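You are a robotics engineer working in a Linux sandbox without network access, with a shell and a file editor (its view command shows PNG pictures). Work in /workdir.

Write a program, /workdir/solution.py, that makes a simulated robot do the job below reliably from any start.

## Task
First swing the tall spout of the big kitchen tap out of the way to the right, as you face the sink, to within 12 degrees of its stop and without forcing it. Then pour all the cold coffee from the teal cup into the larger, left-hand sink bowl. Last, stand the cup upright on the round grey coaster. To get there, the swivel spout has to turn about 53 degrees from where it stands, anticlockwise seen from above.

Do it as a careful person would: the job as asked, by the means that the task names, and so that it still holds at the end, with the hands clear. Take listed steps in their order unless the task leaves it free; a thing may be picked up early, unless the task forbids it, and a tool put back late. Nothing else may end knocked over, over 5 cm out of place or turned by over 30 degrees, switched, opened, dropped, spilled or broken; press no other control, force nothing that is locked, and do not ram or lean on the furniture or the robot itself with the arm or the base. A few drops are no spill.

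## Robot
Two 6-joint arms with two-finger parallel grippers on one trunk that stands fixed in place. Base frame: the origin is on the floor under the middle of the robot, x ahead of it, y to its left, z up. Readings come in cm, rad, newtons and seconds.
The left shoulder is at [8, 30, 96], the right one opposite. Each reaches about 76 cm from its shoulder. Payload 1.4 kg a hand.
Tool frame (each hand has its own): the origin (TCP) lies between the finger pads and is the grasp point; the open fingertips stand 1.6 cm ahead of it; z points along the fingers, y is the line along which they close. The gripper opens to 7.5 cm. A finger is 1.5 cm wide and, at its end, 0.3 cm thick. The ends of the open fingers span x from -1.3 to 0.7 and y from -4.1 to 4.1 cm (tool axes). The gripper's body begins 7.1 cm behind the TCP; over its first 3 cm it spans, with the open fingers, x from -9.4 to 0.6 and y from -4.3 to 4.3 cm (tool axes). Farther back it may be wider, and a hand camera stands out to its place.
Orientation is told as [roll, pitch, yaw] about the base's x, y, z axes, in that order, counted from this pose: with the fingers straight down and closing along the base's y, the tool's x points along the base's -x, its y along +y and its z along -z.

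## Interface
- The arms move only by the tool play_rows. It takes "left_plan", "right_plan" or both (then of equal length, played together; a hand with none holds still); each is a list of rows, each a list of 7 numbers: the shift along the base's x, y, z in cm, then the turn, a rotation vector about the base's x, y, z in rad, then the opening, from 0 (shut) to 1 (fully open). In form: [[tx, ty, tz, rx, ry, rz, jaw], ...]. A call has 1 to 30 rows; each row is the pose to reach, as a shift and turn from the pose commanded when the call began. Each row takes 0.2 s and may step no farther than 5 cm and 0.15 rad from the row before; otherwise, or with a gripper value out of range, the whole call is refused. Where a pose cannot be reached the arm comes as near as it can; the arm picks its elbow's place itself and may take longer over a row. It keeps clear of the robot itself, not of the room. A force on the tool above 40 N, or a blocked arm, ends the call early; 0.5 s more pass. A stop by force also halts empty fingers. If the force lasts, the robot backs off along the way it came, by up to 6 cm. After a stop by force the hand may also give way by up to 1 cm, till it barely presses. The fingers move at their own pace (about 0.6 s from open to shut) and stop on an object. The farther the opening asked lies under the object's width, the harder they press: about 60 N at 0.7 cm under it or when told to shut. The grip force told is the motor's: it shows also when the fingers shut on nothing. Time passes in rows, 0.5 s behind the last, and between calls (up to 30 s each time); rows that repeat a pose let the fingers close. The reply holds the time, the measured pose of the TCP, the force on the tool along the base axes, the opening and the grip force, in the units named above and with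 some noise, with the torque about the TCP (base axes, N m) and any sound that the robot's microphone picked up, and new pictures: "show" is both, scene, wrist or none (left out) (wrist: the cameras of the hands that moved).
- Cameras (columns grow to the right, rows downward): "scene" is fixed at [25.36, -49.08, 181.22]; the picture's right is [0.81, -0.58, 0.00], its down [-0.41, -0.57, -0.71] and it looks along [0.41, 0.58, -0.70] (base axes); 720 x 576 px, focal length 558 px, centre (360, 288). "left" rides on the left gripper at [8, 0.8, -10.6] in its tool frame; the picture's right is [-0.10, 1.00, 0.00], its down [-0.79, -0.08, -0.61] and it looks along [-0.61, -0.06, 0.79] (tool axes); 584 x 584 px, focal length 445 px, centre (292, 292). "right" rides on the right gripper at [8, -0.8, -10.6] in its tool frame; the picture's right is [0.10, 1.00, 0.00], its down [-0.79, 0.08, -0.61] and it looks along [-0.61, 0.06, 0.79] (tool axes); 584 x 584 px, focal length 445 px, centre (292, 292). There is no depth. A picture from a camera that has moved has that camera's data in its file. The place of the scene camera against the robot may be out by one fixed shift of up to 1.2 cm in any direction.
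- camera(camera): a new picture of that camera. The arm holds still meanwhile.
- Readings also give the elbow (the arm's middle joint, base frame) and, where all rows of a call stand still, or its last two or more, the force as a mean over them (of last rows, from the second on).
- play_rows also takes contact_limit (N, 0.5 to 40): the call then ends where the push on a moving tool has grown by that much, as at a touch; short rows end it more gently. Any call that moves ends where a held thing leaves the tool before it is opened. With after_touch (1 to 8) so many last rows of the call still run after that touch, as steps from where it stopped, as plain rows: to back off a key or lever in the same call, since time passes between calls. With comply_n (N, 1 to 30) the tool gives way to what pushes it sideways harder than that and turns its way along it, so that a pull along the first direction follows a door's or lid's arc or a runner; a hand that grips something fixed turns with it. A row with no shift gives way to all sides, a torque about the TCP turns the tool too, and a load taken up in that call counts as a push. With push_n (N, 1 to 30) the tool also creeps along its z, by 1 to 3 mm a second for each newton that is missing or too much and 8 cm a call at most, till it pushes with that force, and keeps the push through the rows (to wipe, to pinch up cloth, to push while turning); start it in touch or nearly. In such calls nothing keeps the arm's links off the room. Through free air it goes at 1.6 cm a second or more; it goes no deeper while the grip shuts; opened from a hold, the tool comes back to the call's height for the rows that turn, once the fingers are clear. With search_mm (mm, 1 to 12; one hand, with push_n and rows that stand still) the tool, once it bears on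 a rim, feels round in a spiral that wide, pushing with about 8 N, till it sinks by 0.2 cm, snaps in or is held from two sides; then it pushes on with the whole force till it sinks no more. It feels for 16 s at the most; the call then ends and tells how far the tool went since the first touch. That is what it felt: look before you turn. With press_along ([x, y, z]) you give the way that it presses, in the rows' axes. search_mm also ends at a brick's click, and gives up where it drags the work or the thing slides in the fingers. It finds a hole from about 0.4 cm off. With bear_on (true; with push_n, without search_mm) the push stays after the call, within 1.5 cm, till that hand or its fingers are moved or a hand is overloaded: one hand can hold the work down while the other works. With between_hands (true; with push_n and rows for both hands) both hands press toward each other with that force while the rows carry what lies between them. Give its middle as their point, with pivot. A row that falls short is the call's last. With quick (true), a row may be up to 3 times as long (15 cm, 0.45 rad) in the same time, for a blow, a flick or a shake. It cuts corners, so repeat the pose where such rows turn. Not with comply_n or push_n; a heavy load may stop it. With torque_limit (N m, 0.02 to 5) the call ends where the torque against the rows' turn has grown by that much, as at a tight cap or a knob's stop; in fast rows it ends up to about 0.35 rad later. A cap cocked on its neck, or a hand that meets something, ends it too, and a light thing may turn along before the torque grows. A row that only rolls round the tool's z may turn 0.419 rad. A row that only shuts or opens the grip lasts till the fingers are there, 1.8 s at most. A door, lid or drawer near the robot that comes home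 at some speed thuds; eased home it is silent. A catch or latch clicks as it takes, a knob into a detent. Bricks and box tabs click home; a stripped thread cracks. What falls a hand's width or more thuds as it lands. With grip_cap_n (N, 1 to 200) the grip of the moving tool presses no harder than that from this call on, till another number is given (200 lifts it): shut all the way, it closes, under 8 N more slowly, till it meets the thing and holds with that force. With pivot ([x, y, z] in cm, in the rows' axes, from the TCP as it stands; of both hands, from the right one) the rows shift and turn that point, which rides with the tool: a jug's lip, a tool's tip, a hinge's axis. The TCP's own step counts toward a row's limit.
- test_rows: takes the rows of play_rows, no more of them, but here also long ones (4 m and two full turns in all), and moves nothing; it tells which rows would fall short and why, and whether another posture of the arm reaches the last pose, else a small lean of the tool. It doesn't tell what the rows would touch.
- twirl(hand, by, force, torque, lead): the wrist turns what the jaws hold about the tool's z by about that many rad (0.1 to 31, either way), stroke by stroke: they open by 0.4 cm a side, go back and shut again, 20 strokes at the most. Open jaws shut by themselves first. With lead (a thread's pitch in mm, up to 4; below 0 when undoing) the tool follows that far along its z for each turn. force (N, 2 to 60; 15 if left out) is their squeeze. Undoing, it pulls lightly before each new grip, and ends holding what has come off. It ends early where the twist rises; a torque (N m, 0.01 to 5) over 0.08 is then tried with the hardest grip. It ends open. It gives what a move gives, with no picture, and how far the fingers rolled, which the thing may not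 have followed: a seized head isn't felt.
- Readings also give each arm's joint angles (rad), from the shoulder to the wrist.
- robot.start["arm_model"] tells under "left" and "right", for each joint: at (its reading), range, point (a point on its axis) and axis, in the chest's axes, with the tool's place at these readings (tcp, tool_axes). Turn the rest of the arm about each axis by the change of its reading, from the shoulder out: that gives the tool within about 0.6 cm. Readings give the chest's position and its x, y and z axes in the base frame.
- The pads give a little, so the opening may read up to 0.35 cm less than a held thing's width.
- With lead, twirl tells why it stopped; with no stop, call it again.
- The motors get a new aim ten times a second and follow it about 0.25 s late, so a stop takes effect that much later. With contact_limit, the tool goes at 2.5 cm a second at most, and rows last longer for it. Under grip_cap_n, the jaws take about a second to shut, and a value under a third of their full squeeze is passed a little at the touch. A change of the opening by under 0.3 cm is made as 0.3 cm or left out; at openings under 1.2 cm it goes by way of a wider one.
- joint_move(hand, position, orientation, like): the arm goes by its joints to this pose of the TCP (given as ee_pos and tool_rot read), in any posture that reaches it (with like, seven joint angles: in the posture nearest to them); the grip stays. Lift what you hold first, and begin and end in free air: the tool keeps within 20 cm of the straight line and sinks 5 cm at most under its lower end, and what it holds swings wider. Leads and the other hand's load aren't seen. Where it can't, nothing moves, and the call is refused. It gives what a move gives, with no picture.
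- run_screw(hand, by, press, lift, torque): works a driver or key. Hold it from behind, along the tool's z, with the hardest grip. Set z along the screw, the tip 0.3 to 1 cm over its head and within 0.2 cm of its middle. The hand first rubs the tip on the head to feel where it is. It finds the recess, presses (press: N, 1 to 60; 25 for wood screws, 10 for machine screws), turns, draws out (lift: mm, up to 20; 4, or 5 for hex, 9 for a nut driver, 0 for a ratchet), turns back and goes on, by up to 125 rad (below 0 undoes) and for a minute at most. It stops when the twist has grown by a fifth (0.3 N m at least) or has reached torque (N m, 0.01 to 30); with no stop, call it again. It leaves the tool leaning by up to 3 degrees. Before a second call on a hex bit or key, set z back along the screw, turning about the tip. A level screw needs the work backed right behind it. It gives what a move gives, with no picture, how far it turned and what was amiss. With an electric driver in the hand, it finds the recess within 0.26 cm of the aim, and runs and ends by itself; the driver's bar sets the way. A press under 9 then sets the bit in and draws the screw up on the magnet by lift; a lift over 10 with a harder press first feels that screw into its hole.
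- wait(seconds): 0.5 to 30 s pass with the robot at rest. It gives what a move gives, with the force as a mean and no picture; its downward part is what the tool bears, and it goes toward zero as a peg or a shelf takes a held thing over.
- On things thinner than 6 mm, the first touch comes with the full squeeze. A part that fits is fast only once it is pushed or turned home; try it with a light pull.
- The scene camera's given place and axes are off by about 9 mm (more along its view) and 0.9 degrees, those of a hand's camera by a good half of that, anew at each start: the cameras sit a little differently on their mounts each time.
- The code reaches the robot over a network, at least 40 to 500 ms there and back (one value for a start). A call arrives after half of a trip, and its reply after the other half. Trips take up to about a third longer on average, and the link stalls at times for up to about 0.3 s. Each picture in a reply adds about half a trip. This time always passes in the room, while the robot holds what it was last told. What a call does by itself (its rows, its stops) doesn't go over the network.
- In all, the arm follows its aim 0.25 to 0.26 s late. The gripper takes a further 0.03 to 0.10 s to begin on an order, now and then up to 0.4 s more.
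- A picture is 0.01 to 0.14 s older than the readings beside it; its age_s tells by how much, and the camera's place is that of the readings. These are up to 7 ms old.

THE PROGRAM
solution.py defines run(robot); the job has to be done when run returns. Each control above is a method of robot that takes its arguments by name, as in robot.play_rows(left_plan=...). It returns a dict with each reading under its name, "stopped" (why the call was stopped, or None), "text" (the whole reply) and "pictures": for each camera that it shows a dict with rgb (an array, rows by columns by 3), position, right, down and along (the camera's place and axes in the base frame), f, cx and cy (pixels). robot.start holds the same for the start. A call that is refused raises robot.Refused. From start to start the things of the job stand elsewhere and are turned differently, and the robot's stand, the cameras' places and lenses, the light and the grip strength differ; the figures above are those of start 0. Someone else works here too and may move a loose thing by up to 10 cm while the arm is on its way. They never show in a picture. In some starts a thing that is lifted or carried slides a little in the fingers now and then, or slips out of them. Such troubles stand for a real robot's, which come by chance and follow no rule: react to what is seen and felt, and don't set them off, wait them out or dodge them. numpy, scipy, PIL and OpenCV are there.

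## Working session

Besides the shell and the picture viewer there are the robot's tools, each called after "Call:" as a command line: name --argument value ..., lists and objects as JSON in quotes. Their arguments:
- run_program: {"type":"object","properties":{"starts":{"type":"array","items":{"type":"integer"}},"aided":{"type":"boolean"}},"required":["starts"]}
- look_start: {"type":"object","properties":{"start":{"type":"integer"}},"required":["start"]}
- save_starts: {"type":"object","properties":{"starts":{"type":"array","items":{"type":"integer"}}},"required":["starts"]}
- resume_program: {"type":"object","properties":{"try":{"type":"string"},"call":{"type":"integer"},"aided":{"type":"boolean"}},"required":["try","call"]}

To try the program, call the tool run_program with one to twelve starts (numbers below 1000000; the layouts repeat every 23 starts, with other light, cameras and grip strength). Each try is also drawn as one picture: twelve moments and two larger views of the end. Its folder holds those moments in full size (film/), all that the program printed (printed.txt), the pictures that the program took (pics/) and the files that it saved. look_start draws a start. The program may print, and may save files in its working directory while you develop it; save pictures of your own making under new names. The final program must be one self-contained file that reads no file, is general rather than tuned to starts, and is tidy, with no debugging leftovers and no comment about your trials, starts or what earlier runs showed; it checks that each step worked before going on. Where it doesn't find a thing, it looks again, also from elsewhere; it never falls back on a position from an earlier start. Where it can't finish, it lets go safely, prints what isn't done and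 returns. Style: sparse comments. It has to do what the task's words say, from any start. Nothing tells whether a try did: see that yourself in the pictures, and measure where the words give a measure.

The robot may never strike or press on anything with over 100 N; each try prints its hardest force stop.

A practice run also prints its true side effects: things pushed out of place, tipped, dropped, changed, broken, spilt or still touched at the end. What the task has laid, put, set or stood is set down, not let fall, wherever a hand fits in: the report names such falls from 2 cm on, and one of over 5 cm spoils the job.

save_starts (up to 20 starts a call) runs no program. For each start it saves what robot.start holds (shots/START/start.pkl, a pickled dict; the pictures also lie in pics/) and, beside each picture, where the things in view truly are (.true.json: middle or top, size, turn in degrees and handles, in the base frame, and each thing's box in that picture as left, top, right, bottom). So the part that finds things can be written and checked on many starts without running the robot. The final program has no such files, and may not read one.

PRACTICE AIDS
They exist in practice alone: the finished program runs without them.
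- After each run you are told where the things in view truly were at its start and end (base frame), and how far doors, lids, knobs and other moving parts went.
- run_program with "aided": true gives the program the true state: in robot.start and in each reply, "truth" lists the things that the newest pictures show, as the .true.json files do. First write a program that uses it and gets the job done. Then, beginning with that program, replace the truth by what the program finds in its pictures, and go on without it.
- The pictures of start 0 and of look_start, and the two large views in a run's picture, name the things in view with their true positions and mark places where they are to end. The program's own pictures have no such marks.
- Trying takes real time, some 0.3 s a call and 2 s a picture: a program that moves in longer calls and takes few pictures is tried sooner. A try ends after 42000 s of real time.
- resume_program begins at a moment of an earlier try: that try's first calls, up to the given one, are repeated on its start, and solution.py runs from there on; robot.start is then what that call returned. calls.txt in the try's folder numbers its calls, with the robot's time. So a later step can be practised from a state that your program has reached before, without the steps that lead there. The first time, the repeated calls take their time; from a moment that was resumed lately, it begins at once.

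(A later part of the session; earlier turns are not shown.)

View /workdir/v/m2.png

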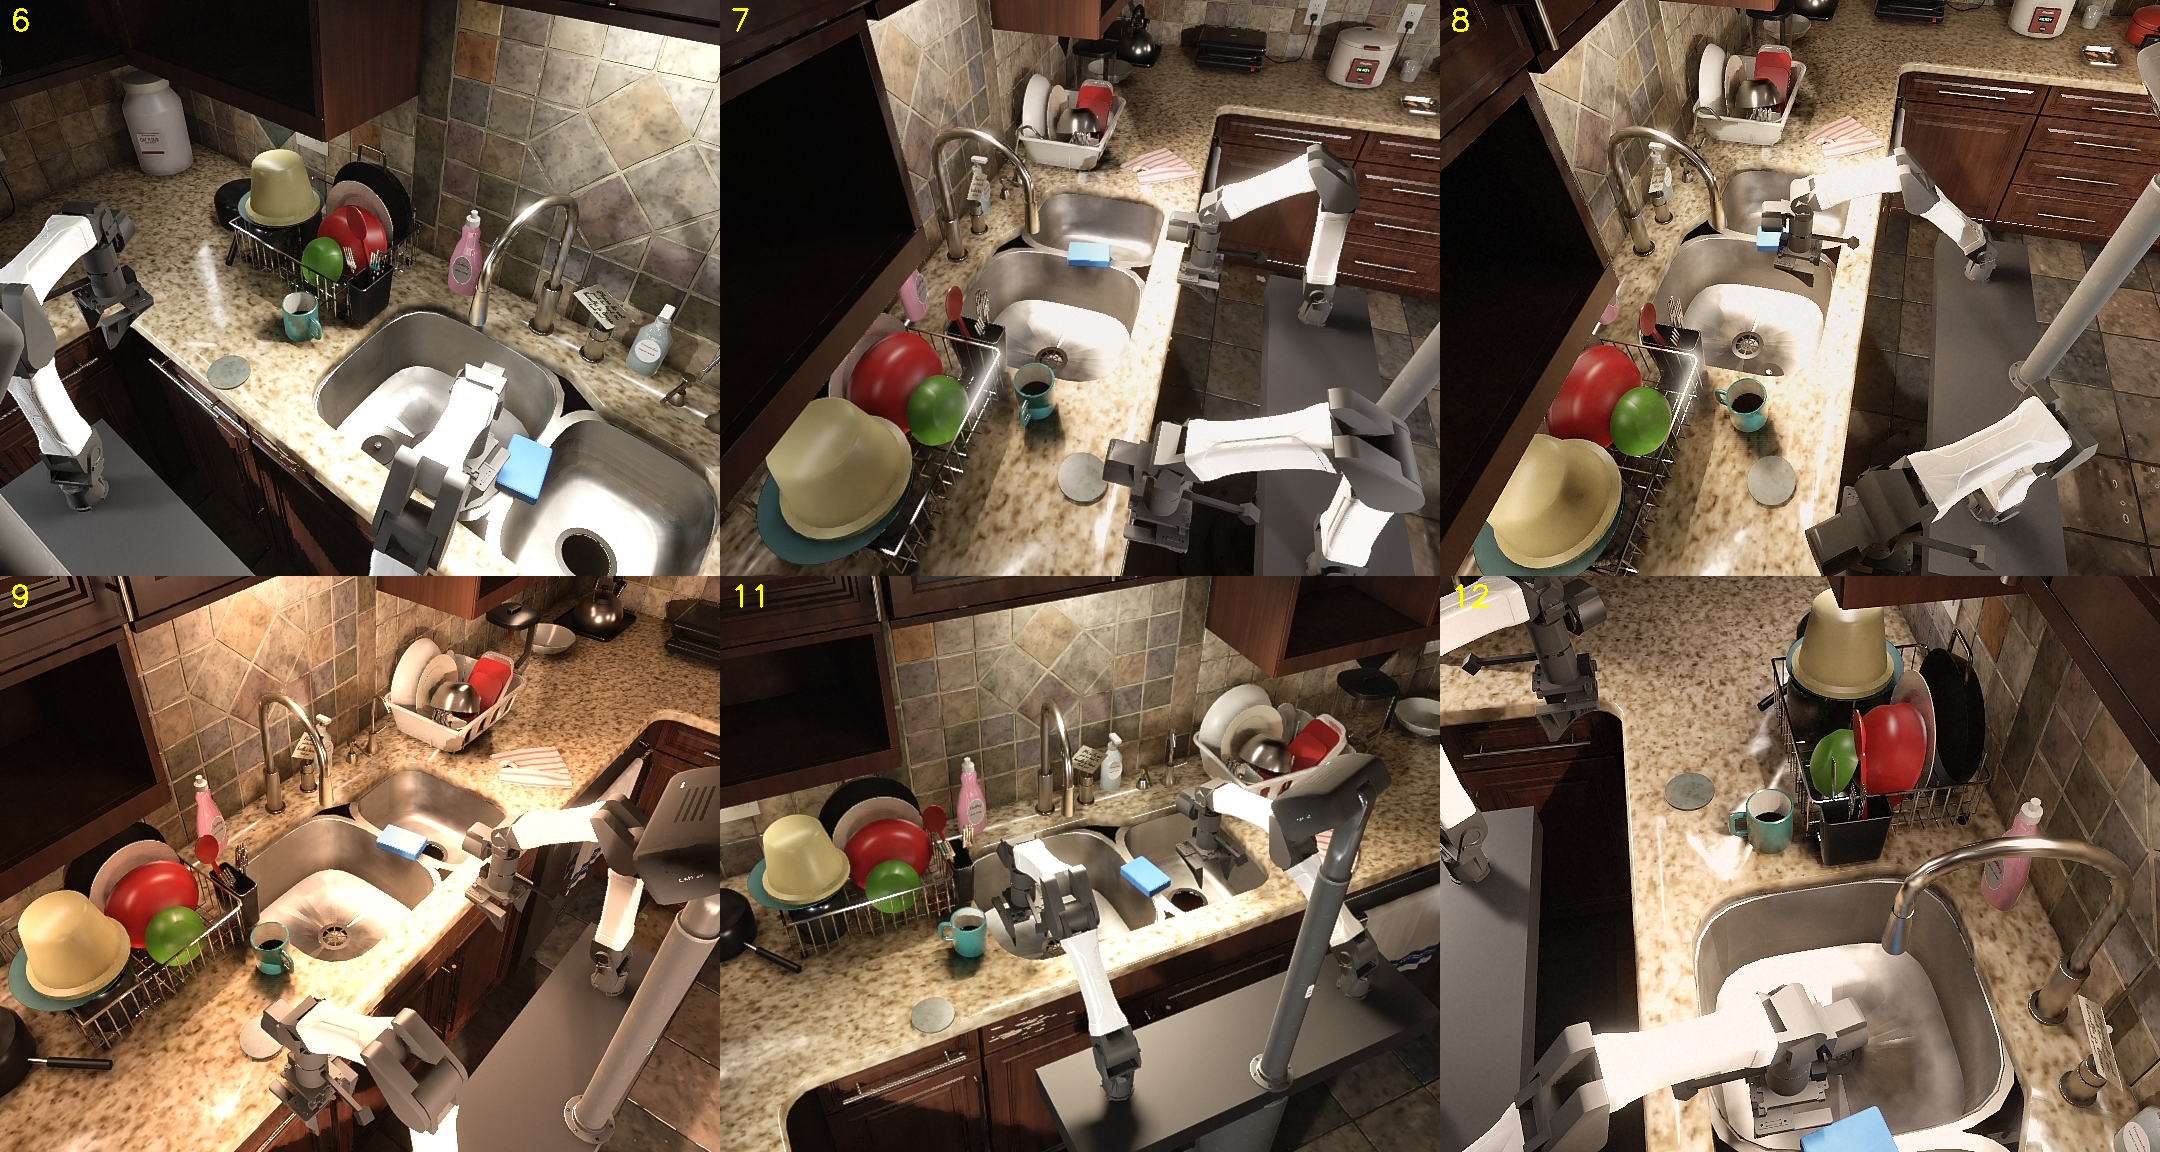

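View /workdir/v/m3.png

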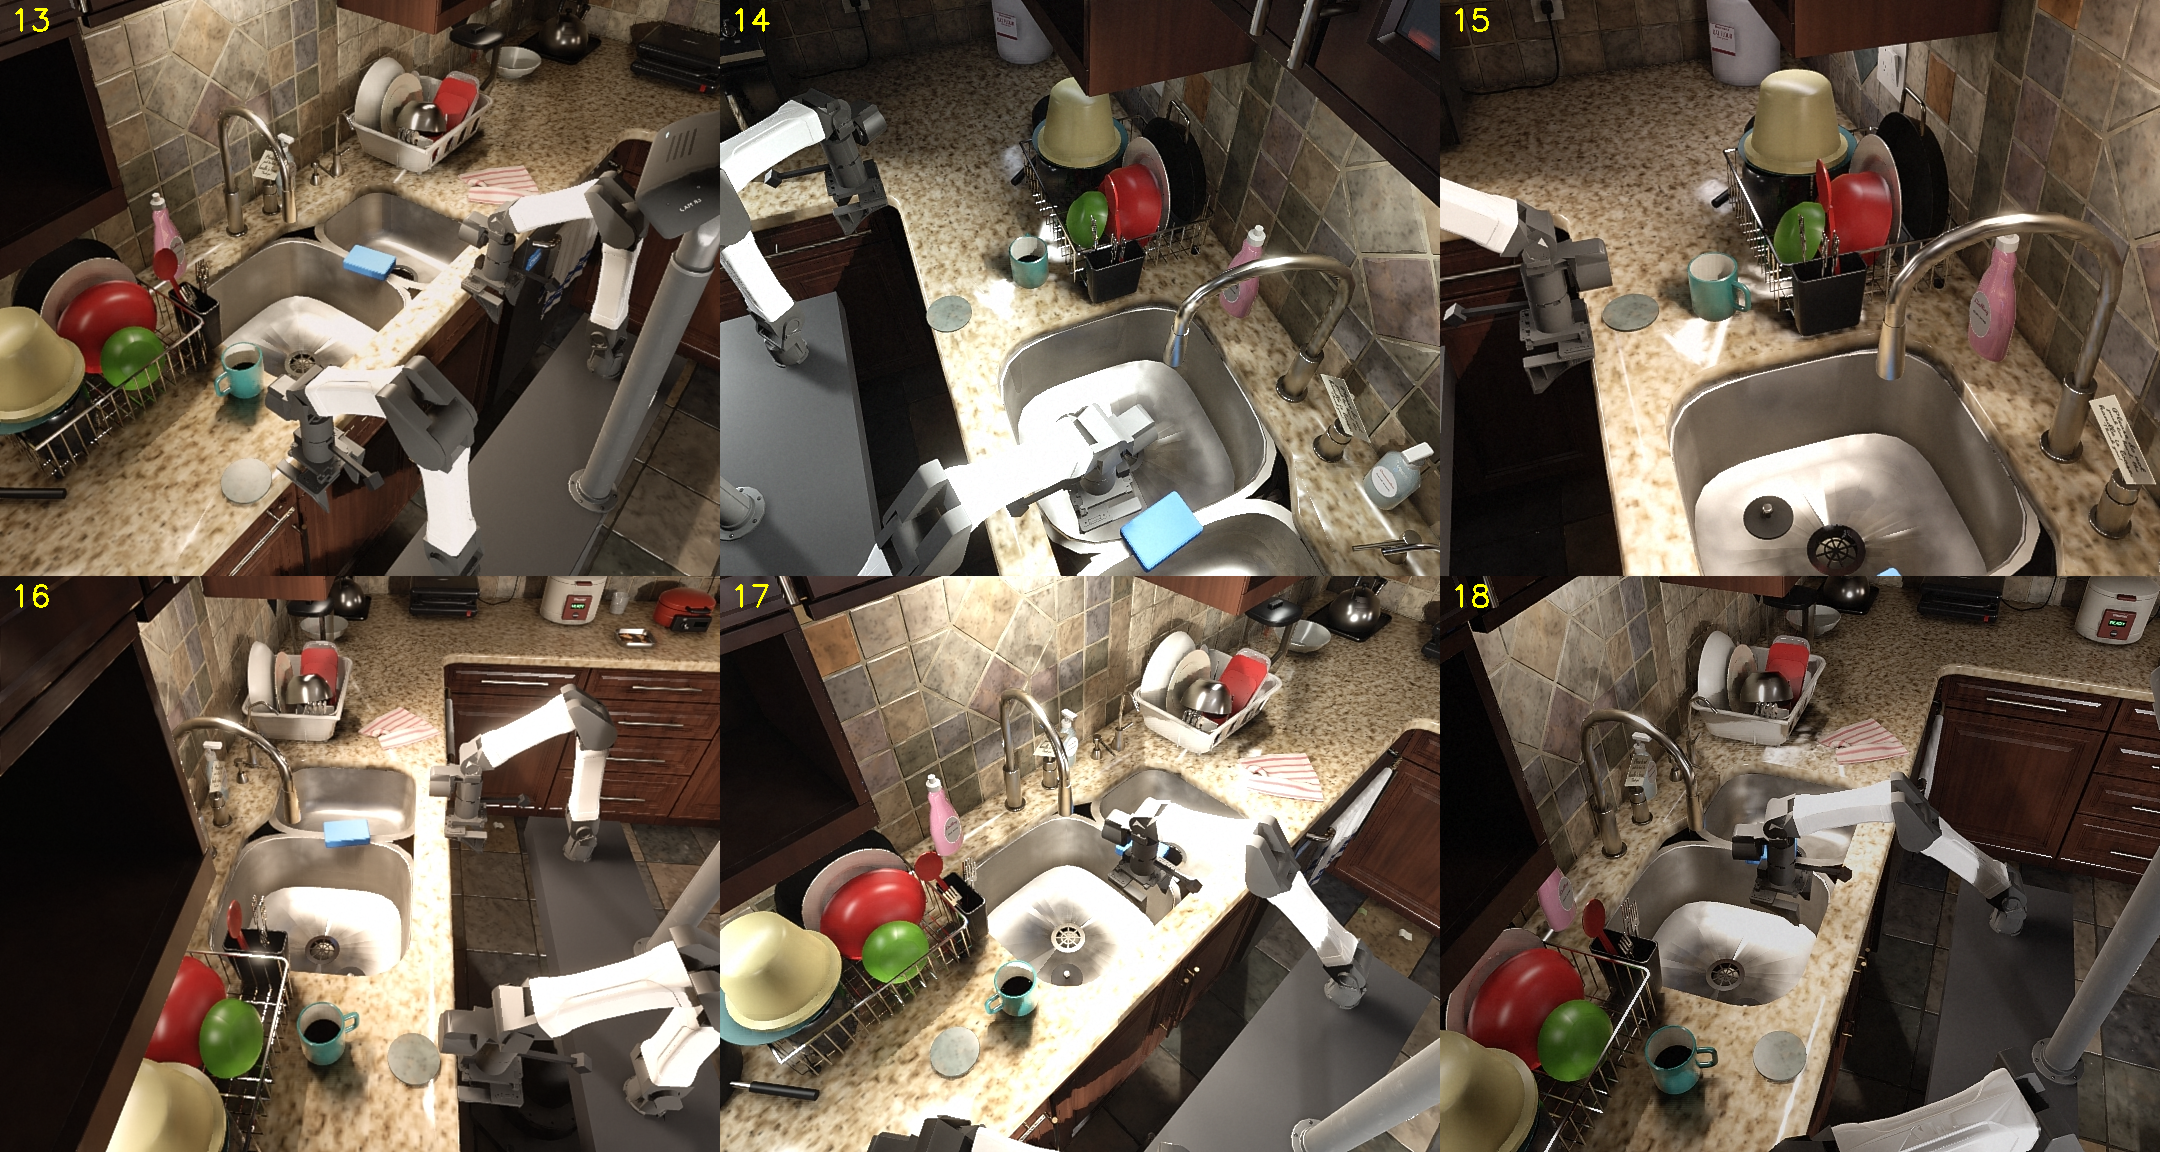

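View /workdir/v/m4.png

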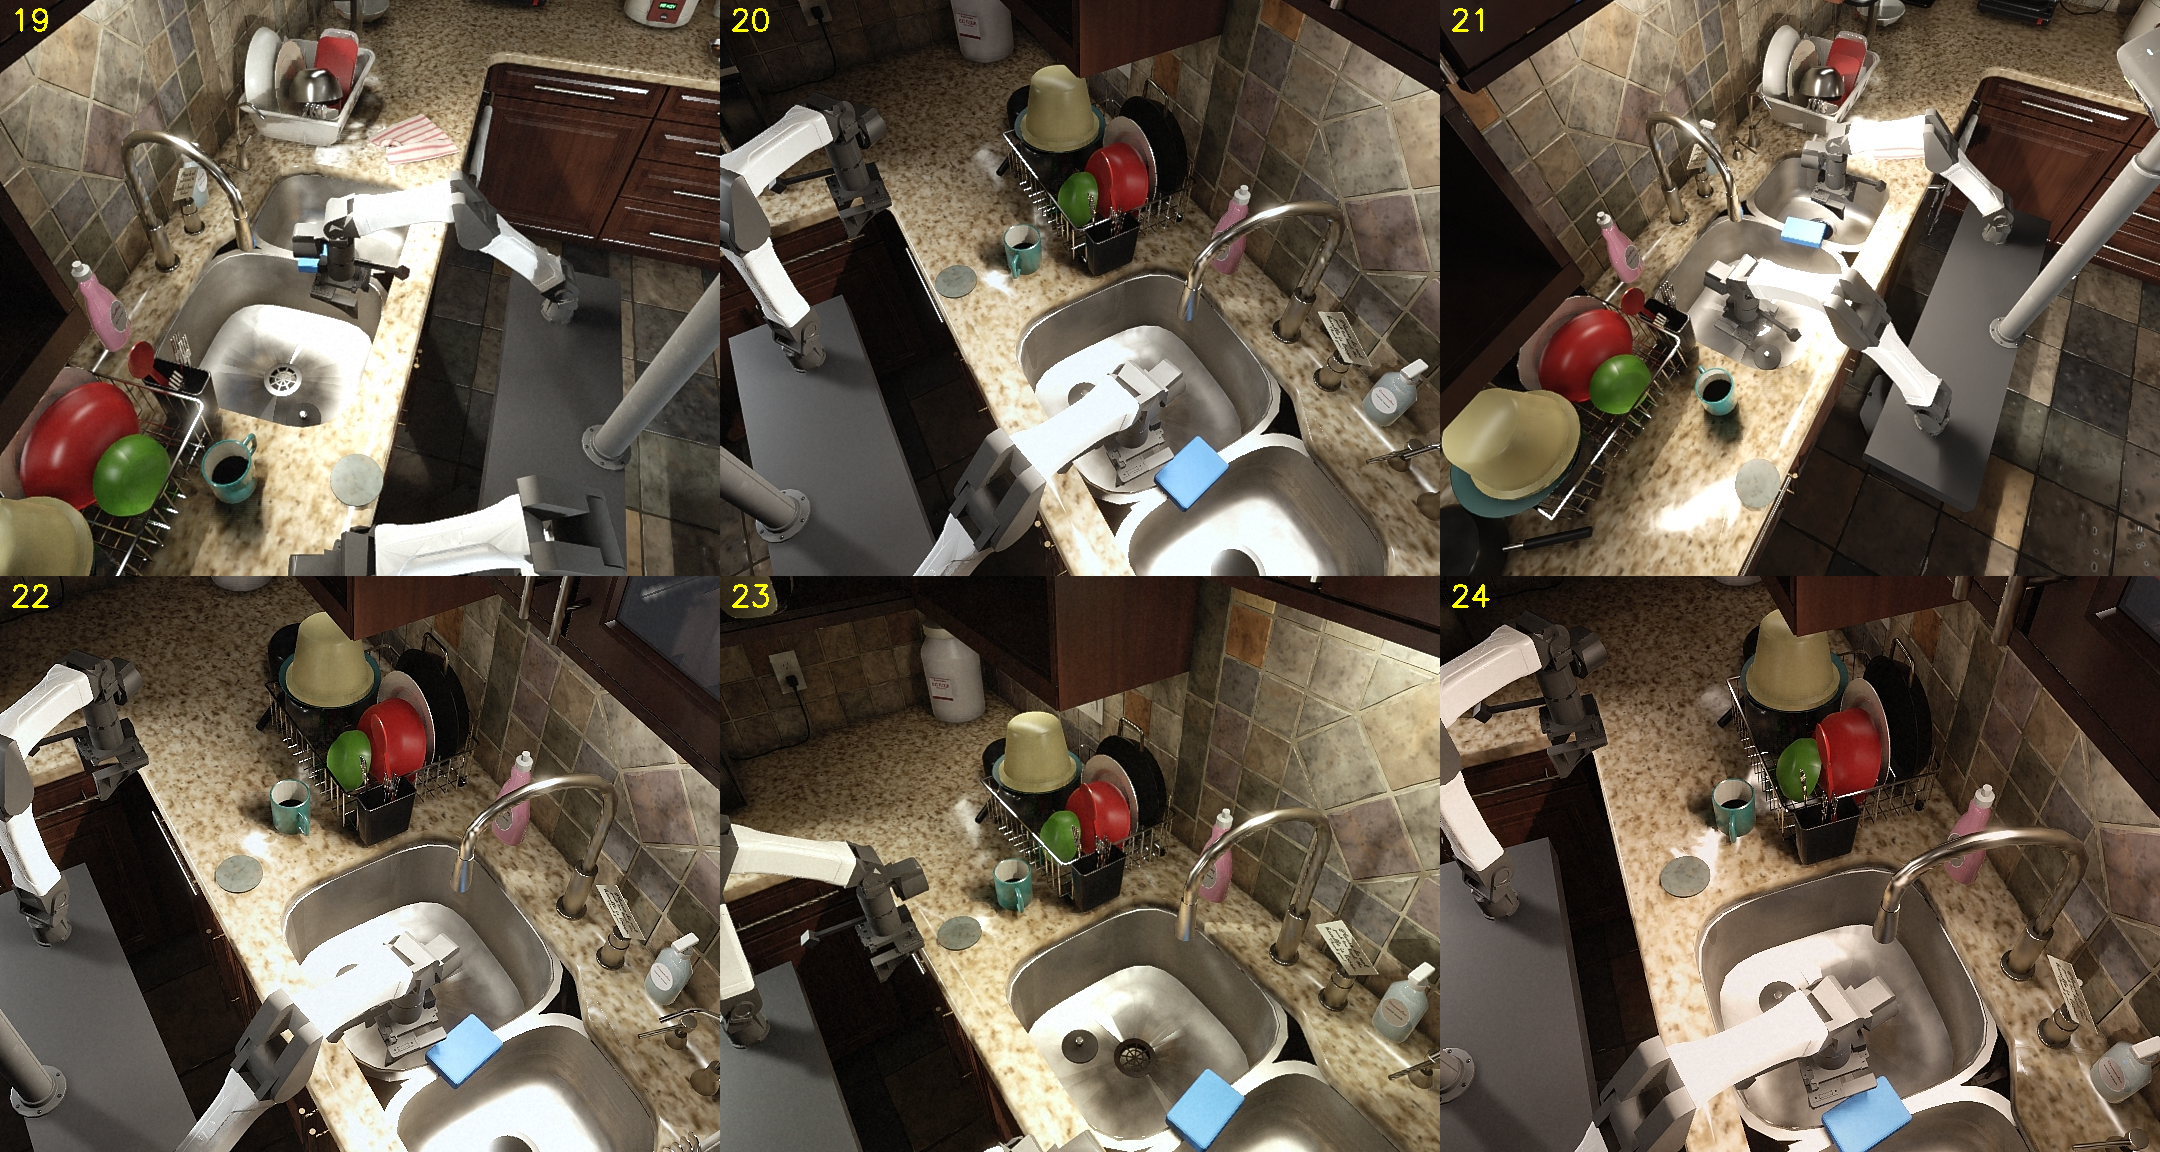

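```bash
cd /workdir; python3 - <<'E'
import pickle,json,numpy as np,cv2
for s in list(range(10))+list(range(11,23)):
    d=pickle.load(open(f'shots/{s}/start.pkl','rb'))
    print(s,d['left_ee_pos'],d['left_tool_rot'],d['left_joint angles'],'|',d['right_ee_pos'],d['right_tool_rot'],d['chest position'])
for s in [1,4]:
    d=pickle.load(open(f'shots/{s}/start.pkl','rb'))
    print(d['arm_model'])
    for c in ['scene','left','right']:
        print(c,open(f'shots/{s}/pics/000_{c}.true.json').read())
ims=[]
for s in [15,25,37,39,18,16,32,12]:
    d=pickle.load(open(f'shots/{s}/start.pkl','rb'))
    t={x['name']:x for x in json.load(open(f'shots/{s}/pics/000_scene.true.json'))['things']}
    b=t['teal coffee cup']['box'];cx,cy=(b[0]+b[2])//2,(b[1]+b[3])//2
    im=d['pictures']['scene']['rgb'][cy-50:cy+50,cx-50:cx+50,::-1]
    ims.append(cv2.resize(im,(400,400),interpolation=cv2.INTER_CUBIC))
cv2.imwrite('v/a.png',np.vstack([np.hstack(ims[:4]),np.hstack(ims[4:])]))
E
```

```text
0 [30.62, 30.21, 88.47] [0.005, -0.003, 0.0] [-0.003, 0.138, 0.0, 2.065, 0.935, 1.576, -0.005] | [30.39, -30.0, 88.44] [0.007, 0.007, -0.002] [0.01, 0.01, 95.98]
1 [23.69, 46.29, 103.45] [0.01, 0.0, 0.003] [-0.63, 0.023, 0.0, 1.585, 1.527, 1.58, -0.627] | [48.33, -19.52, 87.76] [0.005, -0.003, 0.007] [-0.01, 0.01, 96.0]
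2 [23.71, 46.29, 103.45] [0.009, 0.0, 0.005] [-0.632, 0.024, 0.0, 1.585, 1.529, 1.58, -0.627] | [48.51, -19.66, 87.55] [0.007, -0.005, 0.002] [-0.0, 0.01, 96.0]
3 [30.55, 30.08, 88.62] [-0.007, 0.003, -0.004] [-0.005, 0.141, 0.0, 2.058, 0.948, 1.564, -0.009] | [30.65, -30.0, 88.42] [0.007, -0.003, 0.002] [-0.02, -0.02, 96.0]
4 [49.75, 29.76, 87.41] [-0.005, -0.003, -0.009] [0.003, 0.911, 0.0, 0.93, 1.297, 1.566, -0.005] | [48.49, -19.6, 87.31] [-0.004, -0.003, 0.007] [-0.0, -0.01, 95.99]
5 [23.68, 46.34, 103.46] [0.012, 0.002, 0.005] [-0.632, 0.024, 0.0, 1.585, 1.527, 1.581, -0.627] | [48.53, -19.9, 87.8] [0.0, -0.009, 0.002] [0.01, -0.01, 96.0]
6 [23.67, 46.32, 103.49] [0.01, 0.002, 0.004] [-0.632, 0.024, 0.0, 1.583, 1.529, 1.58, -0.628] | [48.61, -19.97, 87.84] [-0.004, -0.012, 0.0] [-0.01, 0.0, 96.0]
7 [30.68, 30.21, 88.56] [0.005, -0.007, -0.002] [-0.003, 0.136, 0.0, 2.063, 0.935, 1.576, -0.005] | [30.75, -30.25, 88.44] [-0.007, -0.007, -0.002] [-0.01, -0.01, 96.0]
8 [23.82, 46.19, 103.44] [0.002, -0.007, 0.003] [-0.632, 0.023, 0.0, 1.583, 1.527, 1.567, -0.628] | [48.5, -19.77, 87.98] [-0.003, -0.009, 0.006] [-0.01, 0.01, 96.0]
9 [30.66, 30.21, 88.52] [0.009, -0.007, 0.0] [-0.003, 0.136, 0.0, 2.065, 0.935, 1.58, -0.003] | [30.59, -30.26, 88.44] [-0.007, -0.002, 0.0] [-0.01, -0.02, 95.99]
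11 [49.69, 30.21, 87.2] [0.005, 0.0, -0.002] [-0.003, 0.911, 0.0, 0.937, 1.293, 1.576, -0.005] | [48.43, -19.8, 87.3] [0.005, 0.0, 0.0] [0.01, -0.03, 96.0]
12 [23.72, 46.19, 103.42] [0.005, 0.0, 0.004] [-0.632, 0.024, 0.0, 1.585, 1.529, 1.574, -0.627] | [48.59, -19.84, 87.73] [0.002, -0.012, 0.002] [-0.0, -0.01, 96.01]
13 [30.84, 29.85, 88.48] [-0.007, -0.014, -0.009] [0.003, 0.136, 0.0, 2.063, 0.929, 1.564, -0.007] | [30.61, -30.24, 88.46] [-0.007, -0.002, 0.002] [-0.0, 0.01, 95.99]
14 [23.78, 46.11, 103.38] [-0.002, -0.005, 0.007] [-0.632, 0.024, 0.0, 1.585, 1.529, 1.567, -0.625] | [48.44, -19.94, 87.76] [-0.003, -0.005, 0.001] [0.01, -0.0, 96.0]
15 [30.71, 30.08, 88.52] [-0.005, -0.005, 0.0] [-0.005, 0.138, 0.0, 2.063, 0.935, 1.566, -0.005] | [30.7, -30.23, 88.45] [-0.009, -0.007, 0.0] [0.01, 0.0, 96.01]
16 [30.48, 30.15, 88.59] [0.0, 0.002, 0.0] [-0.005, 0.136, 0.0, 2.063, 0.944, 1.571, -0.005] | [30.82, -30.25, 88.46] [-0.005, -0.01, 0.0] [0.01, -0.02, 96.0]
17 [23.68, 46.29, 103.45] [0.009, 0.002, 0.005] [-0.632, 0.023, 0.0, 1.585, 1.529, 1.58, -0.627] | [48.61, -19.65, 87.78] [0.01, -0.012, -0.007] [0.02, 0.01, 96.0]
18 [23.71, 46.27, 103.47] [0.009, -0.003, 0.004] [-0.632, 0.023, 0.0, 1.583, 1.529, 1.576, -0.628] | [48.43, -19.92, 87.3] [-0.005, 0.001, 0.0] [0.01, -0.0, 96.02]
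19 [29.03, 37.43, 89.0] [-0.012, 0.008, -0.01] [-0.269, 0.122, 0.0, 2.063, 0.969, 1.562, -0.279] | [48.54, -19.64, 87.78] [0.011, -0.01, -0.007] [0.01, -0.01, 95.99]
20 [23.66, 46.37, 103.47] [0.011, 0.0, 0.003] [-0.632, 0.023, 0.0, 1.585, 1.527, 1.58, -0.628] | [48.52, -19.9, 87.79] [0.0, -0.009, 0.002] [-0.0, -0.0, 95.99]
21 [49.93, 29.79, 87.94] [-0.005, -0.01, -0.007] [0.003, 0.911, 0.0, 0.908, 1.314, 1.566, -0.005] | [48.35, -19.64, 87.3] [-0.005, 0.002, 0.007] [-0.0, 0.01, 95.97]
22 [23.79, 46.22, 103.44] [0.006, -0.005, 0.005] [-0.632, 0.024, 0.0, 1.583, 1.527, 1.571, -0.627] | [48.51, -19.83, 87.75] [0.005, -0.007, 0.002] [0.01, -0.01, 96.02]
{'left': {'at': [-0.63006, 0.02356, 0.0, 1.58441, 1.52716, 1.58005, -0.62692], 'range': [[-2.58309, 3.01942], [-1.53589, 2.05949], [0.0, 0.0], [0.03491, 3.05433], [-1.53589, 1.53589], [0.03491, 3.10669], [-2.05949, 2.05949]], 'point': [[6.0, 30.0, -4.09], [7.62, 31.18, 0.0], [7.62, 31.18, 0.0], [8.12, 31.54, 26.39], [28.08, 46.1, 31.48], [31.31, 48.46, 24.1], [28.12, 46.17, 20.55]], 'axis': [[0.0, 0.0, -1.0], [-0.5892, 0.808, 0.0], [0.0, 0.0, 0.0], [-0.5892, 0.808, 0.0], [-0.5892, 0.808, 0.0], [0.808, 0.5892, 0.0064], [0.0003, -0.0113, 0.9999]], 'slides': [False, False, False, False, False, False, False], 'tcp': [23.71, 46.3, 7.45], 'tool_axes': [[-1.0, -0.0031, 0.0003], [-0.0031, 0.9999, 0.0113], [-0.0003, 0.0113, -0.9999]]}, 'right': {'at': [0.21921, 0.89396, 0.0, 0.94597, 1.29643, 1.56591, 0.2131], 'range': [[-2.58309, 3.01942], [-1.53589, 2.05949], [0.0, 0.0], [0.03491, 3.05433], [-1.53589, 1.53589], [0.03491, 3.10669], [-2.05949, 2.05949]], 'point': [[6.0, -30.0, -4.09], [7.95, -29.56, 0.0], [7.95, -29.56, 0.0], [28.04, -25.09, 16.54], [52.65, -19.6, 15.81], [56.54, -18.74, 8.43], [52.7, -19.57, 4.88]], 'axis': [[0.0, 0.0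, 1.0], [-0.2175, 0.9761, 0.0], [0.0, 0.0, 0.0], [-0.2175, 0.9761, 0.0], [-0.2175, 0.9761, 0.0], [-0.976, -0.2175, -0.0051], [0.0039, 0.0058, -1.0]], 'slides': [False, False, False, False, False, False, False], 'tcp': [48.35, -19.53, -8.24], 'tool_axes': [[-1.0, -0.0063, -0.004], [-0.0063, 1.0, 0.0058], [0.0039, 0.0058, -1.0]]}}
scene {"time_s": 0.0, "things": [{"name": "swivel spout", "centre": [79.0, -13.7, 113.7], "handles": [[63.4, -10.6, 113.0]], "moves": "turns", "axis": [0.0, 0.0, 1.0], "pivot": [87.5, -15.3, 91.5], "now": -35.0, "shut_open": [-49.0, 21.0], "box": [449, 177, 607, 341]}, {"name": "teal coffee cup", "centre": [51.7, 27.9, 95.8], "size": [11.0, 7.4, 8.5], "yaw": -110.0, "tilt": 0, "foot_top_z": [91.5, 100.0], "handles": [[50.0, 23.4, 96.0]], "box": [261, 229, 302, 287]}, {"name": "sink", "centre": [59.3, -6.6, 77.5], "size": [42.3, 43.8, 20.0], "yaw": -90.0, "tilt": 0, "foot_top_z": [67.5, 87.5], "box": [278, 290, 568, 545]}, {"name": "slate coaster", "centre": [40.0, 20.4, 91.8], "size": [9.0, 9.0, 0.6], "yaw": 178.0, "tilt": 0, "foot_top_z": [91.5, 92.1], "box": [227, 306, 275, 342]}, {"name": "blue sponge", "centre": [55.0, -28.7, 88.9], "corners": [[61.2, -31.0, 89.1], [59.7, -24.1, 89.0], [48.8, -26.4, 88.7], [50.3, -33.3, 88.8]], "top_z": 90.3, "box": [439, 444, 518, 520]}, {"name": "sink stopper", "centre": [51.0, 2.0, 69.4], "size": [8.0, 8.0, 3.0], "yaw": -90.0, "tilt": 0, "foot_top_z": [67.9, 70.9], "handles": [[51.0, 2.0, 70.4]], "box": [359, 426, 374, 455]}, {"name": "cutlery drawer", "centre": [54.6, 42.3, 77.7], "handles": [[29.1, 42.3, 79.8]], "moves": "slides", "axis": [-1.0, 0.0, 0.0], "now": 0.0, "shut_open": [0.0, 44.5], "box": [136, 284, 219, 389]}, {"name": "fork", "centre": [63.8, 14.8, 102.6], "size": [19.0, 2.2, 0.3], "yaw": -90.0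, "tilt": 90, "foot_top_z": [93.0, 112.1], "box": [370, 210, 380, 247]}, {"name": "tap lever", "centre": [86.5, -27.1, 100.5], "handles": [[85.3, -26.4, 106.7]], "moves": "turns", "axis": [0.0, -1.0, 0.0], "pivot": [86.8, -27.3, 98.7], "now": 0.0, "shut_open": [0.0, 48.0], "box": [612, 307, 635, 364]}, {"name": "fork", "centre": [65.3, 14.9, 102.5], "size": [19.0, 2.2, 0.3], "yaw": -90.0, "tilt": 90, "foot_top_z": [93.0, 112.1], "box": [377, 209, 388, 245]}, {"name": "note card", "centre": [84.6, -26.4, 106.6], "size": [10.0, 7.0, 0.1], "yaw": -82.0, "tilt": 101, "foot_top_z": [100.9, 112.3], "box": [594, 292, 650, 350]}, {"name": "black crock", "centre": [66.8, 48.8, 98.8], "size": [12.4, 12.4, 10.6], "yaw": -90.0, "tilt": 180, "foot_top_z": [93.5, 104.1], "box": [265, 156, 325, 211]}, {"name": "green bowl", "centre": [65.1, 32.1, 99.6], "size": [12.4, 12.4, 4.1], "yaw": -91.0, "tilt": 120, "foot_top_z": [92.0, 107.2], "box": [311, 185, 356, 245]}, {"name": "fork", "centre": [62.3, 17.7, 102.4], "size": [19.0, 2.2, 0.3], "yaw": 90.0, "tilt": 90, "foot_top_z": [92.9, 111.8], "box": [346, 199, 359, 251]}]}
left {"time_s": 0.0, "things": [{"name": "swivel spout", "centre": [79.0, -13.7, 113.7], "handles": [[63.4, -10.6, 113.0]], "moves": "turns", "axis": [0.0, 0.0, 1.0], "pivot": [87.5, -15.3, 91.5], "now": -35.0, "shut_open": [-49.0, 21.0]}, {"name": "teal coffee cup", "centre": [51.7, 27.9, 95.8], "size": [11.0, 7.4, 8.5], "yaw": -110.0, "tilt": 0, "foot_top_z": [91.5, 100.0], "handles": [[50.0, 23.4, 96.0]], "box": [166, 450, 178, 519]}, {"name": "sink", "centre": [59.3, -6.6, 77.5], "size": [42.3, 43.8, 20.0], "yaw": -90.0, "tilt": 0, "foot_top_z": [67.5, 87.5], "box": [0, 530, 11, 551]}, {"name": "slate coaster", "centre": [40.0, 20.4, 91.8], "size": [9.0, 9.0, 0.6],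 "yaw": 178.0, "tilt": 0, "foot_top_z": [91.5, 92.1], "box": [0, 342, 33, 399]}, {"name": "blue sponge", "centre": [55.0, -28.7, 88.9], "corners": [[61.2, -31.0, 89.1], [59.7, -24.1, 89.0], [48.8, -26.4, 88.7], [50.3, -33.3, 88.8]], "top_z": 90.3}, {"name": "sink stopper", "centre": [51.0, 2.0, 69.4], "size": [8.0, 8.0, 3.0], "yaw": -90.0, "tilt": 0, "foot_top_z": [67.9, 70.9], "handles": [[51.0, 2.0, 70.4]]}, {"name": "cutlery drawer", "centre": [54.6, 42.3, 77.7], "handles": [[29.1, 42.3, 79.8]], "moves": "slides", "axis": [-1.0, 0.0, 0.0], "now": 0.0, "shut_open": [0.0, 44.5], "box": [56, 139, 476, 219]}, {"name": "fork", "centre": [63.8, 14.8, 102.6], "size": [19.0, 2.2, 0.3], "yaw": -90.0, "tilt": 90, "foot_top_z": [93.0, 112.1]}, {"name": "tap lever", "centre": [86.5, -27.1, 100.5], "handles": [[85.3, -26.4, 106.7]], "moves": "turns", "axis": [0.0, -1.0, 0.0], "pivot": [86.8, -27.3, 98.7], "now": 0.0, "shut_open": [0.0, 48.0]}, {"name": "fork", "centre": [65.3, 14.9, 102.5], "size": [19.0, 2.2, 0.3], "yaw": -90.0, "tilt": 90, "foot_top_z": [93.0, 112.1]}, {"name": "note card", "centre": [84.6, -26.4, 106.6], "size": [10.0, 7.0, 0.1], "yaw": -82.0, "tilt": 101, "foot_top_z": [100.9, 112.3]}, {"name": "black crock", "centre": [66.8, 48.8, 98.8], "size": [12.4, 12.4, 10.6], "yaw": -90.0, "tilt": 180, "foot_top_z": [93.5, 104.1]}, {"name": "green bowl", "centre": [65.1, 32.1, 99.6], "size": [12.4, 12.4, 4.1], "yaw": -91.0, "tilt": 120, "foot_top_z": [92.0, 107.2]}, {"name": "fork", "centre": [62.3, 17.7, 102.4], "size": [19.0, 2.2, 0.3], "yaw": 90.0, "tilt": 90, "foot_top_z": [92.9, 111.8]}]}
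right {"time_s": 0.0, "things": [{"name": "swivel spout", "centre": [79.0, -13.7, 113.7], "handles": [[63.4, -10.6, 113.0]], "moves": "turns", "axis": [0.0, 0.0, 1.0], "pivot": [87.5, -15.3, 91.5], "now": -35.0, "shut_open": [-49.0, 21.0]}, {"name": "teal coffee cup", "centre": [51.7, 27.9, 95.8], "size": [11.0, 7.4, 8.5], "yaw": -110.0, "tilt": 0, "foot_top_z": [91.5, 100.0], "handles": [[50.0, 23.4, 96.0]]}, {"name": "sink", "centre": [59.3, -6.6, 77.5], "size": [42.3, 43.8, 20.0], "yaw": -90.0, "tilt": 0, "foot_top_z": [67.5, 87.5], "box": [0, 0, 584, 584]}, {"name": "slate coaster", "centre": [40.0, 20.4, 91.8], "size": [9.0, 9.0, 0.6], "yaw": 178.0, "tilt": 0, "foot_top_z": [91.5, 92.1]}, {"name": "blue sponge", "centre": [55.0, -28.7, 88.9], "corners": [[61.2, -31.0, 89.1], [59.7, -24.1, 89.0], [48.8, -26.4, 88.7], [50.3, -33.3, 88.8]], "top_z": 90.3, "box": [0, 268, 160, 427]}, {"name": "sink stopper", "centre": [51.0, 2.0, 69.4], "size": [8.0, 8.0, 3.0], "yaw": -90.0, "tilt": 0, "foot_top_z": [67.9, 70.9], "handles": [[51.0, 2.0, 70.4]], "box": [527, 95, 584, 200]}, {"name": "cutlery drawer", "centre": [54.6, 42.3, 77.7], "handles": [[29.1, 42.3, 79.8]], "moves": "slides", "axis": [-1.0, 0.0, 0.0], "now": 0.0, "shut_open": [0.0, 44.5]}, {"name": "fork", "centre": [63.8, 14.8, 102.6], "size": [19.0, 2.2, 0.3], "yaw": -90.0, "tilt": 90, "foot_top_z": [93.0, 112.1]}, {"name": "tap lever", "centre": [86.5, -27.1, 100.5], "handles": [[85.3, -26.4, 106.7]], "moves": "turns", "axis": [0.0, -1.0, 0.0], "pivot": [86.8, -27.3, 98.7], "now": 0.0, "shut_open": [0.0, 48.0]}, {"name": "fork", "centre": [65.3, 14.9, 102.5], "size": [19.0, 2.2, 0.3], "yaw": -90.0, "tilt": 90, "foot_top_z": [93.0, 112.1]}, {"name": "note card", "centre": [84.6, -26.4, 106.6], "size": [10.0, 7.0,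 0.1], "yaw": -82.0, "tilt": 101, "foot_top_z": [100.9, 112.3]}, {"name": "black crock", "centre": [66.8, 48.8, 98.8], "size": [12.4, 12.4, 10.6], "yaw": -90.0, "tilt": 180, "foot_top_z": [93.5, 104.1]}, {"name": "green bowl", "centre": [65.1, 32.1, 99.6], "size": [12.4, 12.4, 4.1], "yaw": -91.0, "tilt": 120, "foot_top_z": [92.0, 107.2]}, {"name": "fork", "centre": [62.3, 17.7, 102.4], "size": [19.0, 2.2, 0.3], "yaw": 90.0, "tilt": 90, "foot_top_z": [92.9, 111.8]}]}
{'left': {'at': [0.00436, 0.91036, 0.0, 0.92991, 1.29713, 1.56626, -0.00436], 'range': [[-2.58309, 3.01942], [-1.53589, 2.05949], [0.0, 0.0], [0.03491, 3.05433], [-1.53589, 1.53589], [0.03491, 3.10669], [-2.05949, 2.05949]], 'point': [[6.0, 30.0, -4.09], [8.0, 29.99, 0.0], [8.0, 29.99, 0.0], [28.85, 29.9, 16.19], [54.06, 29.79, 15.46], [58.04, 29.77, 8.07], [54.11, 29.77, 4.53]], 'axis': [[0.0, 0.0, -1.0], [0.0043, 1.0, 0.0], [0.0, 0.0, 0.0], [0.0043, 1.0, 0.0], [0.0043, 1.0, 0.0], [1.0, -0.0043, 0.0042], [-0.0042, 0.0046, 1.0]], 'slides': [False, False, False, False, False, False, False], 'tcp': [49.76, 29.75, -8.59], 'tool_axes': [[-1.0, 0.0087, -0.0042], [0.0088, 1.0, -0.0046], [0.0042, -0.0046, -1.0]]}, 'right': {'at': [0.21991, 0.90495, 0.0, 0.94475, 1.28962, 1.57464, 0.21276], 'range': [[-2.58309, 3.01942], [-1.53589, 2.05949], [0.0, 0.0], [0.03491, 3.05433], [-1.53589, 1.53589], [0.03491, 3.10669], [-2.05949, 2.05949]], 'point': [[6.0, -30.0, -4.09], [7.95, -29.56, 0.0], [7.95, -29.56, 0.0], [28.21, -25.03, 16.31], [52.81, -19.53, 15.33], [56.68, -18.67, 7.94], [52.84, -19.54, 4.4]], 'axis': [[0.0, 0.0, 1.0], [-0.2182, 0.9759, 0.0], [0.0, 0.0, 0.0], [-0.2182, 0.9759, 0.0], [-0.2182, 0.9759, 0.0], [-0.9759, -0.2182, -0.0023], [0.0031, -0.0032, -1.0]], 'slides': [False, False, False, False, False, False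, False], 'tcp': [48.48, -19.61, -8.71], 'tool_axes': [[-1.0, -0.0071, -0.003], [-0.0071, 1.0, -0.0032], [0.0031, -0.0032, -1.0]]}}
scene {"time_s": 0.0, "things": [{"name": "swivel spout", "centre": [79.0, 11.3, 113.7], "handles": [[63.4, 14.4, 113.0]], "moves": "turns", "axis": [0.0, 0.0, 1.0], "pivot": [87.5, 9.7, 91.5], "now": -35.0, "shut_open": [-49.0, 21.0], "box": [331, 77, 370, 230]}, {"name": "teal coffee cup", "centre": [50.8, 52.4, 95.8], "size": [11.0, 7.4, 8.5], "yaw": -16.0, "tilt": 0, "foot_top_z": [91.5, 100.0], "handles": [[55.4, 51.0, 96.0]], "box": [155, 347, 211, 415]}, {"name": "sink", "centre": [59.3, 18.4, 77.5], "size": [42.3, 43.8, 20.0], "yaw": -90.0, "tilt": 0, "foot_top_z": [67.5, 87.5], "box": [240, 234, 475, 412]}, {"name": "slate coaster", "centre": [35.6, 52.0, 91.8], "size": [9.0, 9.0, 0.6], "yaw": 69.0, "tilt": 0, "foot_top_z": [91.5, 92.1], "box": [181, 438, 237, 492]}, {"name": "blue sponge", "centre": [55.0, -3.7, 88.9], "corners": [[61.2, -6.0, 89.1], [59.7, 0.9, 89.0], [48.8, -1.4, 88.7], [50.3, -8.3, 88.8]], "top_z": 90.3, "box": [423, 273, 483, 326]}, {"name": "sink stopper", "centre": [51.0, 27.0, 69.4], "size": [8.0, 8.0, 3.0], "yaw": -90.0, "tilt": 0, "foot_top_z": [67.9, 70.9], "handles": [[51.0, 27.0, 70.4]], "box": [309, 399, 319, 413]}, {"name": "fork", "centre": [63.8, 39.8, 102.6], "size": [19.0, 2.2, 0.3], "yaw": -90.0, "tilt": 90, "foot_top_z": [93.0, 112.1], "box": [224, 242, 238, 290]}, {"name": "fork", "centre": [62.3, 42.7, 102.4], "size": [19.0, 2.2, 0.3], "yaw": 90.0, "tilt": 90, "foot_top_z": [92.9, 111.8], "box": [189, 258, 222, 294]}, {"name": "fork", "centre": [65.3, 39.9, 102.5], "size": [19.0, 2.2, 0.3], "yaw": -90.0, "tilt": 90, "foot_top_z": [93.0, 112.1], "box": [224, 237, 237, 291]}, {"name": "dessert spoon",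 "centre": [64.8, -38.4, 100.8], "size": [16.5, 2.9, 0.7], "yaw": 92.0, "tilt": 93, "foot_top_z": [92.8, 108.8], "box": [567, 168, 580, 187]}, {"name": "disposer plate", "centre": [56.7, -19.3, 59.4], "moves": "turns", "axis": [0.0, 0.0, 1.0], "pivot": [56.7, -19.3, 59.3], "now": 0.0, "shut_open": [0.0, 360.0]}, {"name": "dessert spoon", "centre": [66.2, -38.4, 100.8], "size": [16.5, 2.9, 0.7], "yaw": 93.0, "tilt": 94, "foot_top_z": [92.8, 108.8], "box": [563, 165, 576, 184]}, {"name": "pink rag", "centre": [43.9, -49.1, 92.2], "corners": [[56.3, -46.9, 91.8], [47.6, -37.6, 92.0], [30.7, -48.0, 91.9], [44.2, -62.6, 91.9]], "top_z": 94.5, "own_corners": [[47.6, -37.6, 92.0], [56.3, -46.9, 91.8], [44.2, -62.6, 91.9], [30.7, -48.0, 91.9]], "lies_open": 0.86, "box": [608, 247, 711, 315]}, {"name": "dessert spoon", "centre": [67.7, -38.4, 100.8], "size": [16.5, 2.9, 0.7], "yaw": 93.0, "tilt": 96, "foot_top_z": [92.8, 108.8], "box": [559, 161, 572, 181]}, {"name": "red serving spoon", "centre": [66.7, 43.5, 106.4], "size": [27.0, 5.3, 1.1], "yaw": 103.0, "tilt": 93, "foot_top_z": [92.6, 120.1], "box": [165, 214, 229, 293]}, {"name": "dessert spoon", "centre": [69.1, -38.4, 100.8], "size": [16.5, 2.9, 0.7], "yaw": 94.0, "tilt": 98, "foot_top_z": [92.7, 108.8], "box": [555, 158, 568, 177]}]}
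left {"time_s": 0.0, "things": [{"name": "swivel spout", "centre": [79.0, 11.3, 113.7], "handles": [[63.4, 14.4, 113.0]], "moves": "turns", "axis": [0.0, 0.0, 1.0], "pivot": [87.5, 9.7, 91.5], "now": -35.0, "shut_open": [-49.0, 21.0]}, {"name": "teal coffee cup", "centre": [50.8, 52.4, 95.8], "size": [11.0, 7.4, 8.5], "yaw": -16.0, "tilt": 0, "foot_top_z": [91.5, 100.0], "handles": [[55.4, 51.0, 96.0]]}, {"name": "sink", "centre": [59.3, 18.4, 77.5], "size": [42.3, 43.8, 20.0], "yaw": -90.0, "tilt": 0, "foot_top_z": [67.5, 87.5], "box": [0, 0, 584, 571]}, {"name": "slate coaster", "centre": [35.6, 52.0, 91.8], "size": [9.0, 9.0, 0.6], "yaw": 69.0, "tilt": 0, "foot_top_z": [91.5, 92.1]}, {"name": "blue sponge", "centre": [55.0, -3.7, 88.9], "corners": [[61.2, -6.0, 89.1], [59.7, 0.9, 89.0], [48.8, -1.4, 88.7], [50.3, -8.3, 88.8]], "top_z": 90.3}, {"name": "sink stopper", "centre": [51.0, 27.0, 69.4], "size": [8.0, 8.0, 3.0], "yaw": -90.0, "tilt": 0, "foot_top_z": [67.9, 70.9], "handles": [[51.0, 27.0, 70.4]], "box": [188, 42, 316, 175]}, {"name": "fork", "centre": [63.8, 39.8, 102.6], "size": [19.0, 2.2, 0.3], "yaw": -90.0, "tilt": 90, "foot_top_z": [93.0, 112.1]}, {"name": "fork", "centre": [62.3, 42.7, 102.4], "size": [19.0, 2.2, 0.3], "yaw": 90.0, "tilt": 90, "foot_top_z": [92.9, 111.8]}, {"name": "fork", "centre": [65.3, 39.9, 102.5], "size": [19.0, 2.2, 0.3], "yaw": -90.0, "tilt": 90, "foot_top_z": [93.0, 112.1]}, {"name": "dessert spoon", "centre": [64.8, -38.4, 100.8], "size": [16.5, 2.9, 0.7], "yaw": 92.0, "tilt": 93, "foot_top_z": [92.8, 108.8]}, {"name": "disposer plate", "centre": [56.7, -19.3, 59.4], "moves": "turns", "axis": [0.0, 0.0, 1.0], "pivot": [56.7, -19.3, 59.3], "now": 0.0, "shut_open": [0.0, 360.0]}, {"name": "dessert spoon", "centre": [66.2, -38.4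, 100.8], "size": [16.5, 2.9, 0.7], "yaw": 93.0, "tilt": 94, "foot_top_z": [92.8, 108.8]}, {"name": "pink rag", "centre": [43.9, -49.1, 92.2], "corners": [[56.3, -46.9, 91.8], [47.6, -37.6, 92.0], [30.7, -48.0, 91.9], [44.2, -62.6, 91.9]], "top_z": 94.5, "own_corners": [[47.6, -37.6, 92.0], [56.3, -46.9, 91.8], [44.2, -62.6, 91.9], [30.7, -48.0, 91.9]], "lies_open": 0.86}, {"name": "dessert spoon", "centre": [67.7, -38.4, 100.8], "size": [16.5, 2.9, 0.7], "yaw": 93.0, "tilt": 96, "foot_top_z": [92.8, 108.8]}, {"name": "red serving spoon", "centre": [66.7, 43.5, 106.4], "size": [27.0, 5.3, 1.1], "yaw": 103.0, "tilt": 93, "foot_top_z": [92.6, 120.1]}, {"name": "dessert spoon", "centre": [69.1, -38.4, 100.8], "size": [16.5, 2.9, 0.7], "yaw": 94.0, "tilt": 98, "foot_top_z": [92.7, 108.8]}]}
right {"time_s": 0.0, "things": [{"name": "swivel spout", "centre": [79.0, 11.3, 113.7], "handles": [[63.4, 14.4, 113.0]], "moves": "turns", "axis": [0.0, 0.0, 1.0], "pivot": [87.5, 9.7, 91.5], "now": -35.0, "shut_open": [-49.0, 21.0]}, {"name": "teal coffee cup", "centre": [50.8, 52.4, 95.8], "size": [11.0, 7.4, 8.5], "yaw": -16.0, "tilt": 0, "foot_top_z": [91.5, 100.0], "handles": [[55.4, 51.0, 96.0]]}, {"name": "sink", "centre": [59.3, 18.4, 77.5], "size": [42.3, 43.8, 20.0], "yaw": -90.0, "tilt": 0, "foot_top_z": [67.5, 87.5], "box": [538, 541, 584, 584]}, {"name": "slate coaster", "centre": [35.6, 52.0, 91.8], "size": [9.0, 9.0, 0.6], "yaw": 69.0, "tilt": 0, "foot_top_z": [91.5, 92.1]}, {"name": "blue sponge", "centre": [55.0, -3.7, 88.9], "corners": [[61.2, -6.0, 89.1], [59.7, 0.9, 89.0], [48.8, -1.4, 88.7], [50.3, -8.3, 88.8]], "top_z": 90.3, "box": [556, 430, 584, 566]}, {"name": "sink stopper", "centre": [51.0, 27.0, 69.4], "size": [8.0, 8.0, 3.0], "yaw": -90.0, "tilt": 0, "foot_top_z":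 [67.9, 70.9], "handles": [[51.0, 27.0, 70.4]]}, {"name": "fork", "centre": [63.8, 39.8, 102.6], "size": [19.0, 2.2, 0.3], "yaw": -90.0, "tilt": 90, "foot_top_z": [93.0, 112.1]}, {"name": "fork", "centre": [62.3, 42.7, 102.4], "size": [19.0, 2.2, 0.3], "yaw": 90.0, "tilt": 90, "foot_top_z": [92.9, 111.8]}, {"name": "fork", "centre": [65.3, 39.9, 102.5], "size": [19.0, 2.2, 0.3], "yaw": -90.0, "tilt": 90, "foot_top_z": [93.0, 112.1]}, {"name": "dessert spoon", "centre": [64.8, -38.4, 100.8], "size": [16.5, 2.9, 0.7], "yaw": 92.0, "tilt": 93, "foot_top_z": [92.8, 108.8]}, {"name": "disposer plate", "centre": [56.7, -19.3, 59.4], "moves": "turns", "axis": [0.0, 0.0, 1.0], "pivot": [56.7, -19.3, 59.3], "now": 0.0, "shut_open": [0.0, 360.0], "box": [235, 207, 332, 249]}, {"name": "dessert spoon", "centre": [66.2, -38.4, 100.8], "size": [16.5, 2.9, 0.7], "yaw": 93.0, "tilt": 94, "foot_top_z": [92.8, 108.8]}, {"name": "pink rag", "centre": [43.9, -49.1, 92.2], "corners": [[56.3, -46.9, 91.8], [47.6, -37.6, 92.0], [30.7, -48.0, 91.9], [44.2, -62.6, 91.9]], "top_z": 94.5, "own_corners": [[47.6, -37.6, 92.0], [56.3, -46.9, 91.8], [44.2, -62.6, 91.9], [30.7, -48.0, 91.9]], "lies_open": 0.86}, {"name": "dessert spoon", "centre": [67.7, -38.4, 100.8], "size": [16.5, 2.9, 0.7], "yaw": 93.0, "tilt": 96, "foot_top_z": [92.8, 108.8]}, {"name": "red serving spoon", "centre": [66.7, 43.5, 106.4], "size": [27.0, 5.3, 1.1], "yaw": 103.0, "tilt": 93, "foot_top_z": [92.6, 120.1]}, {"name": "dessert spoon", "centre": [69.1, -38.4, 100.8], "size": [16.5, 2.9, 0.7], "yaw": 94.0, "tilt": 98, "foot_top_z": [92.7, 108.8]}]}
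```

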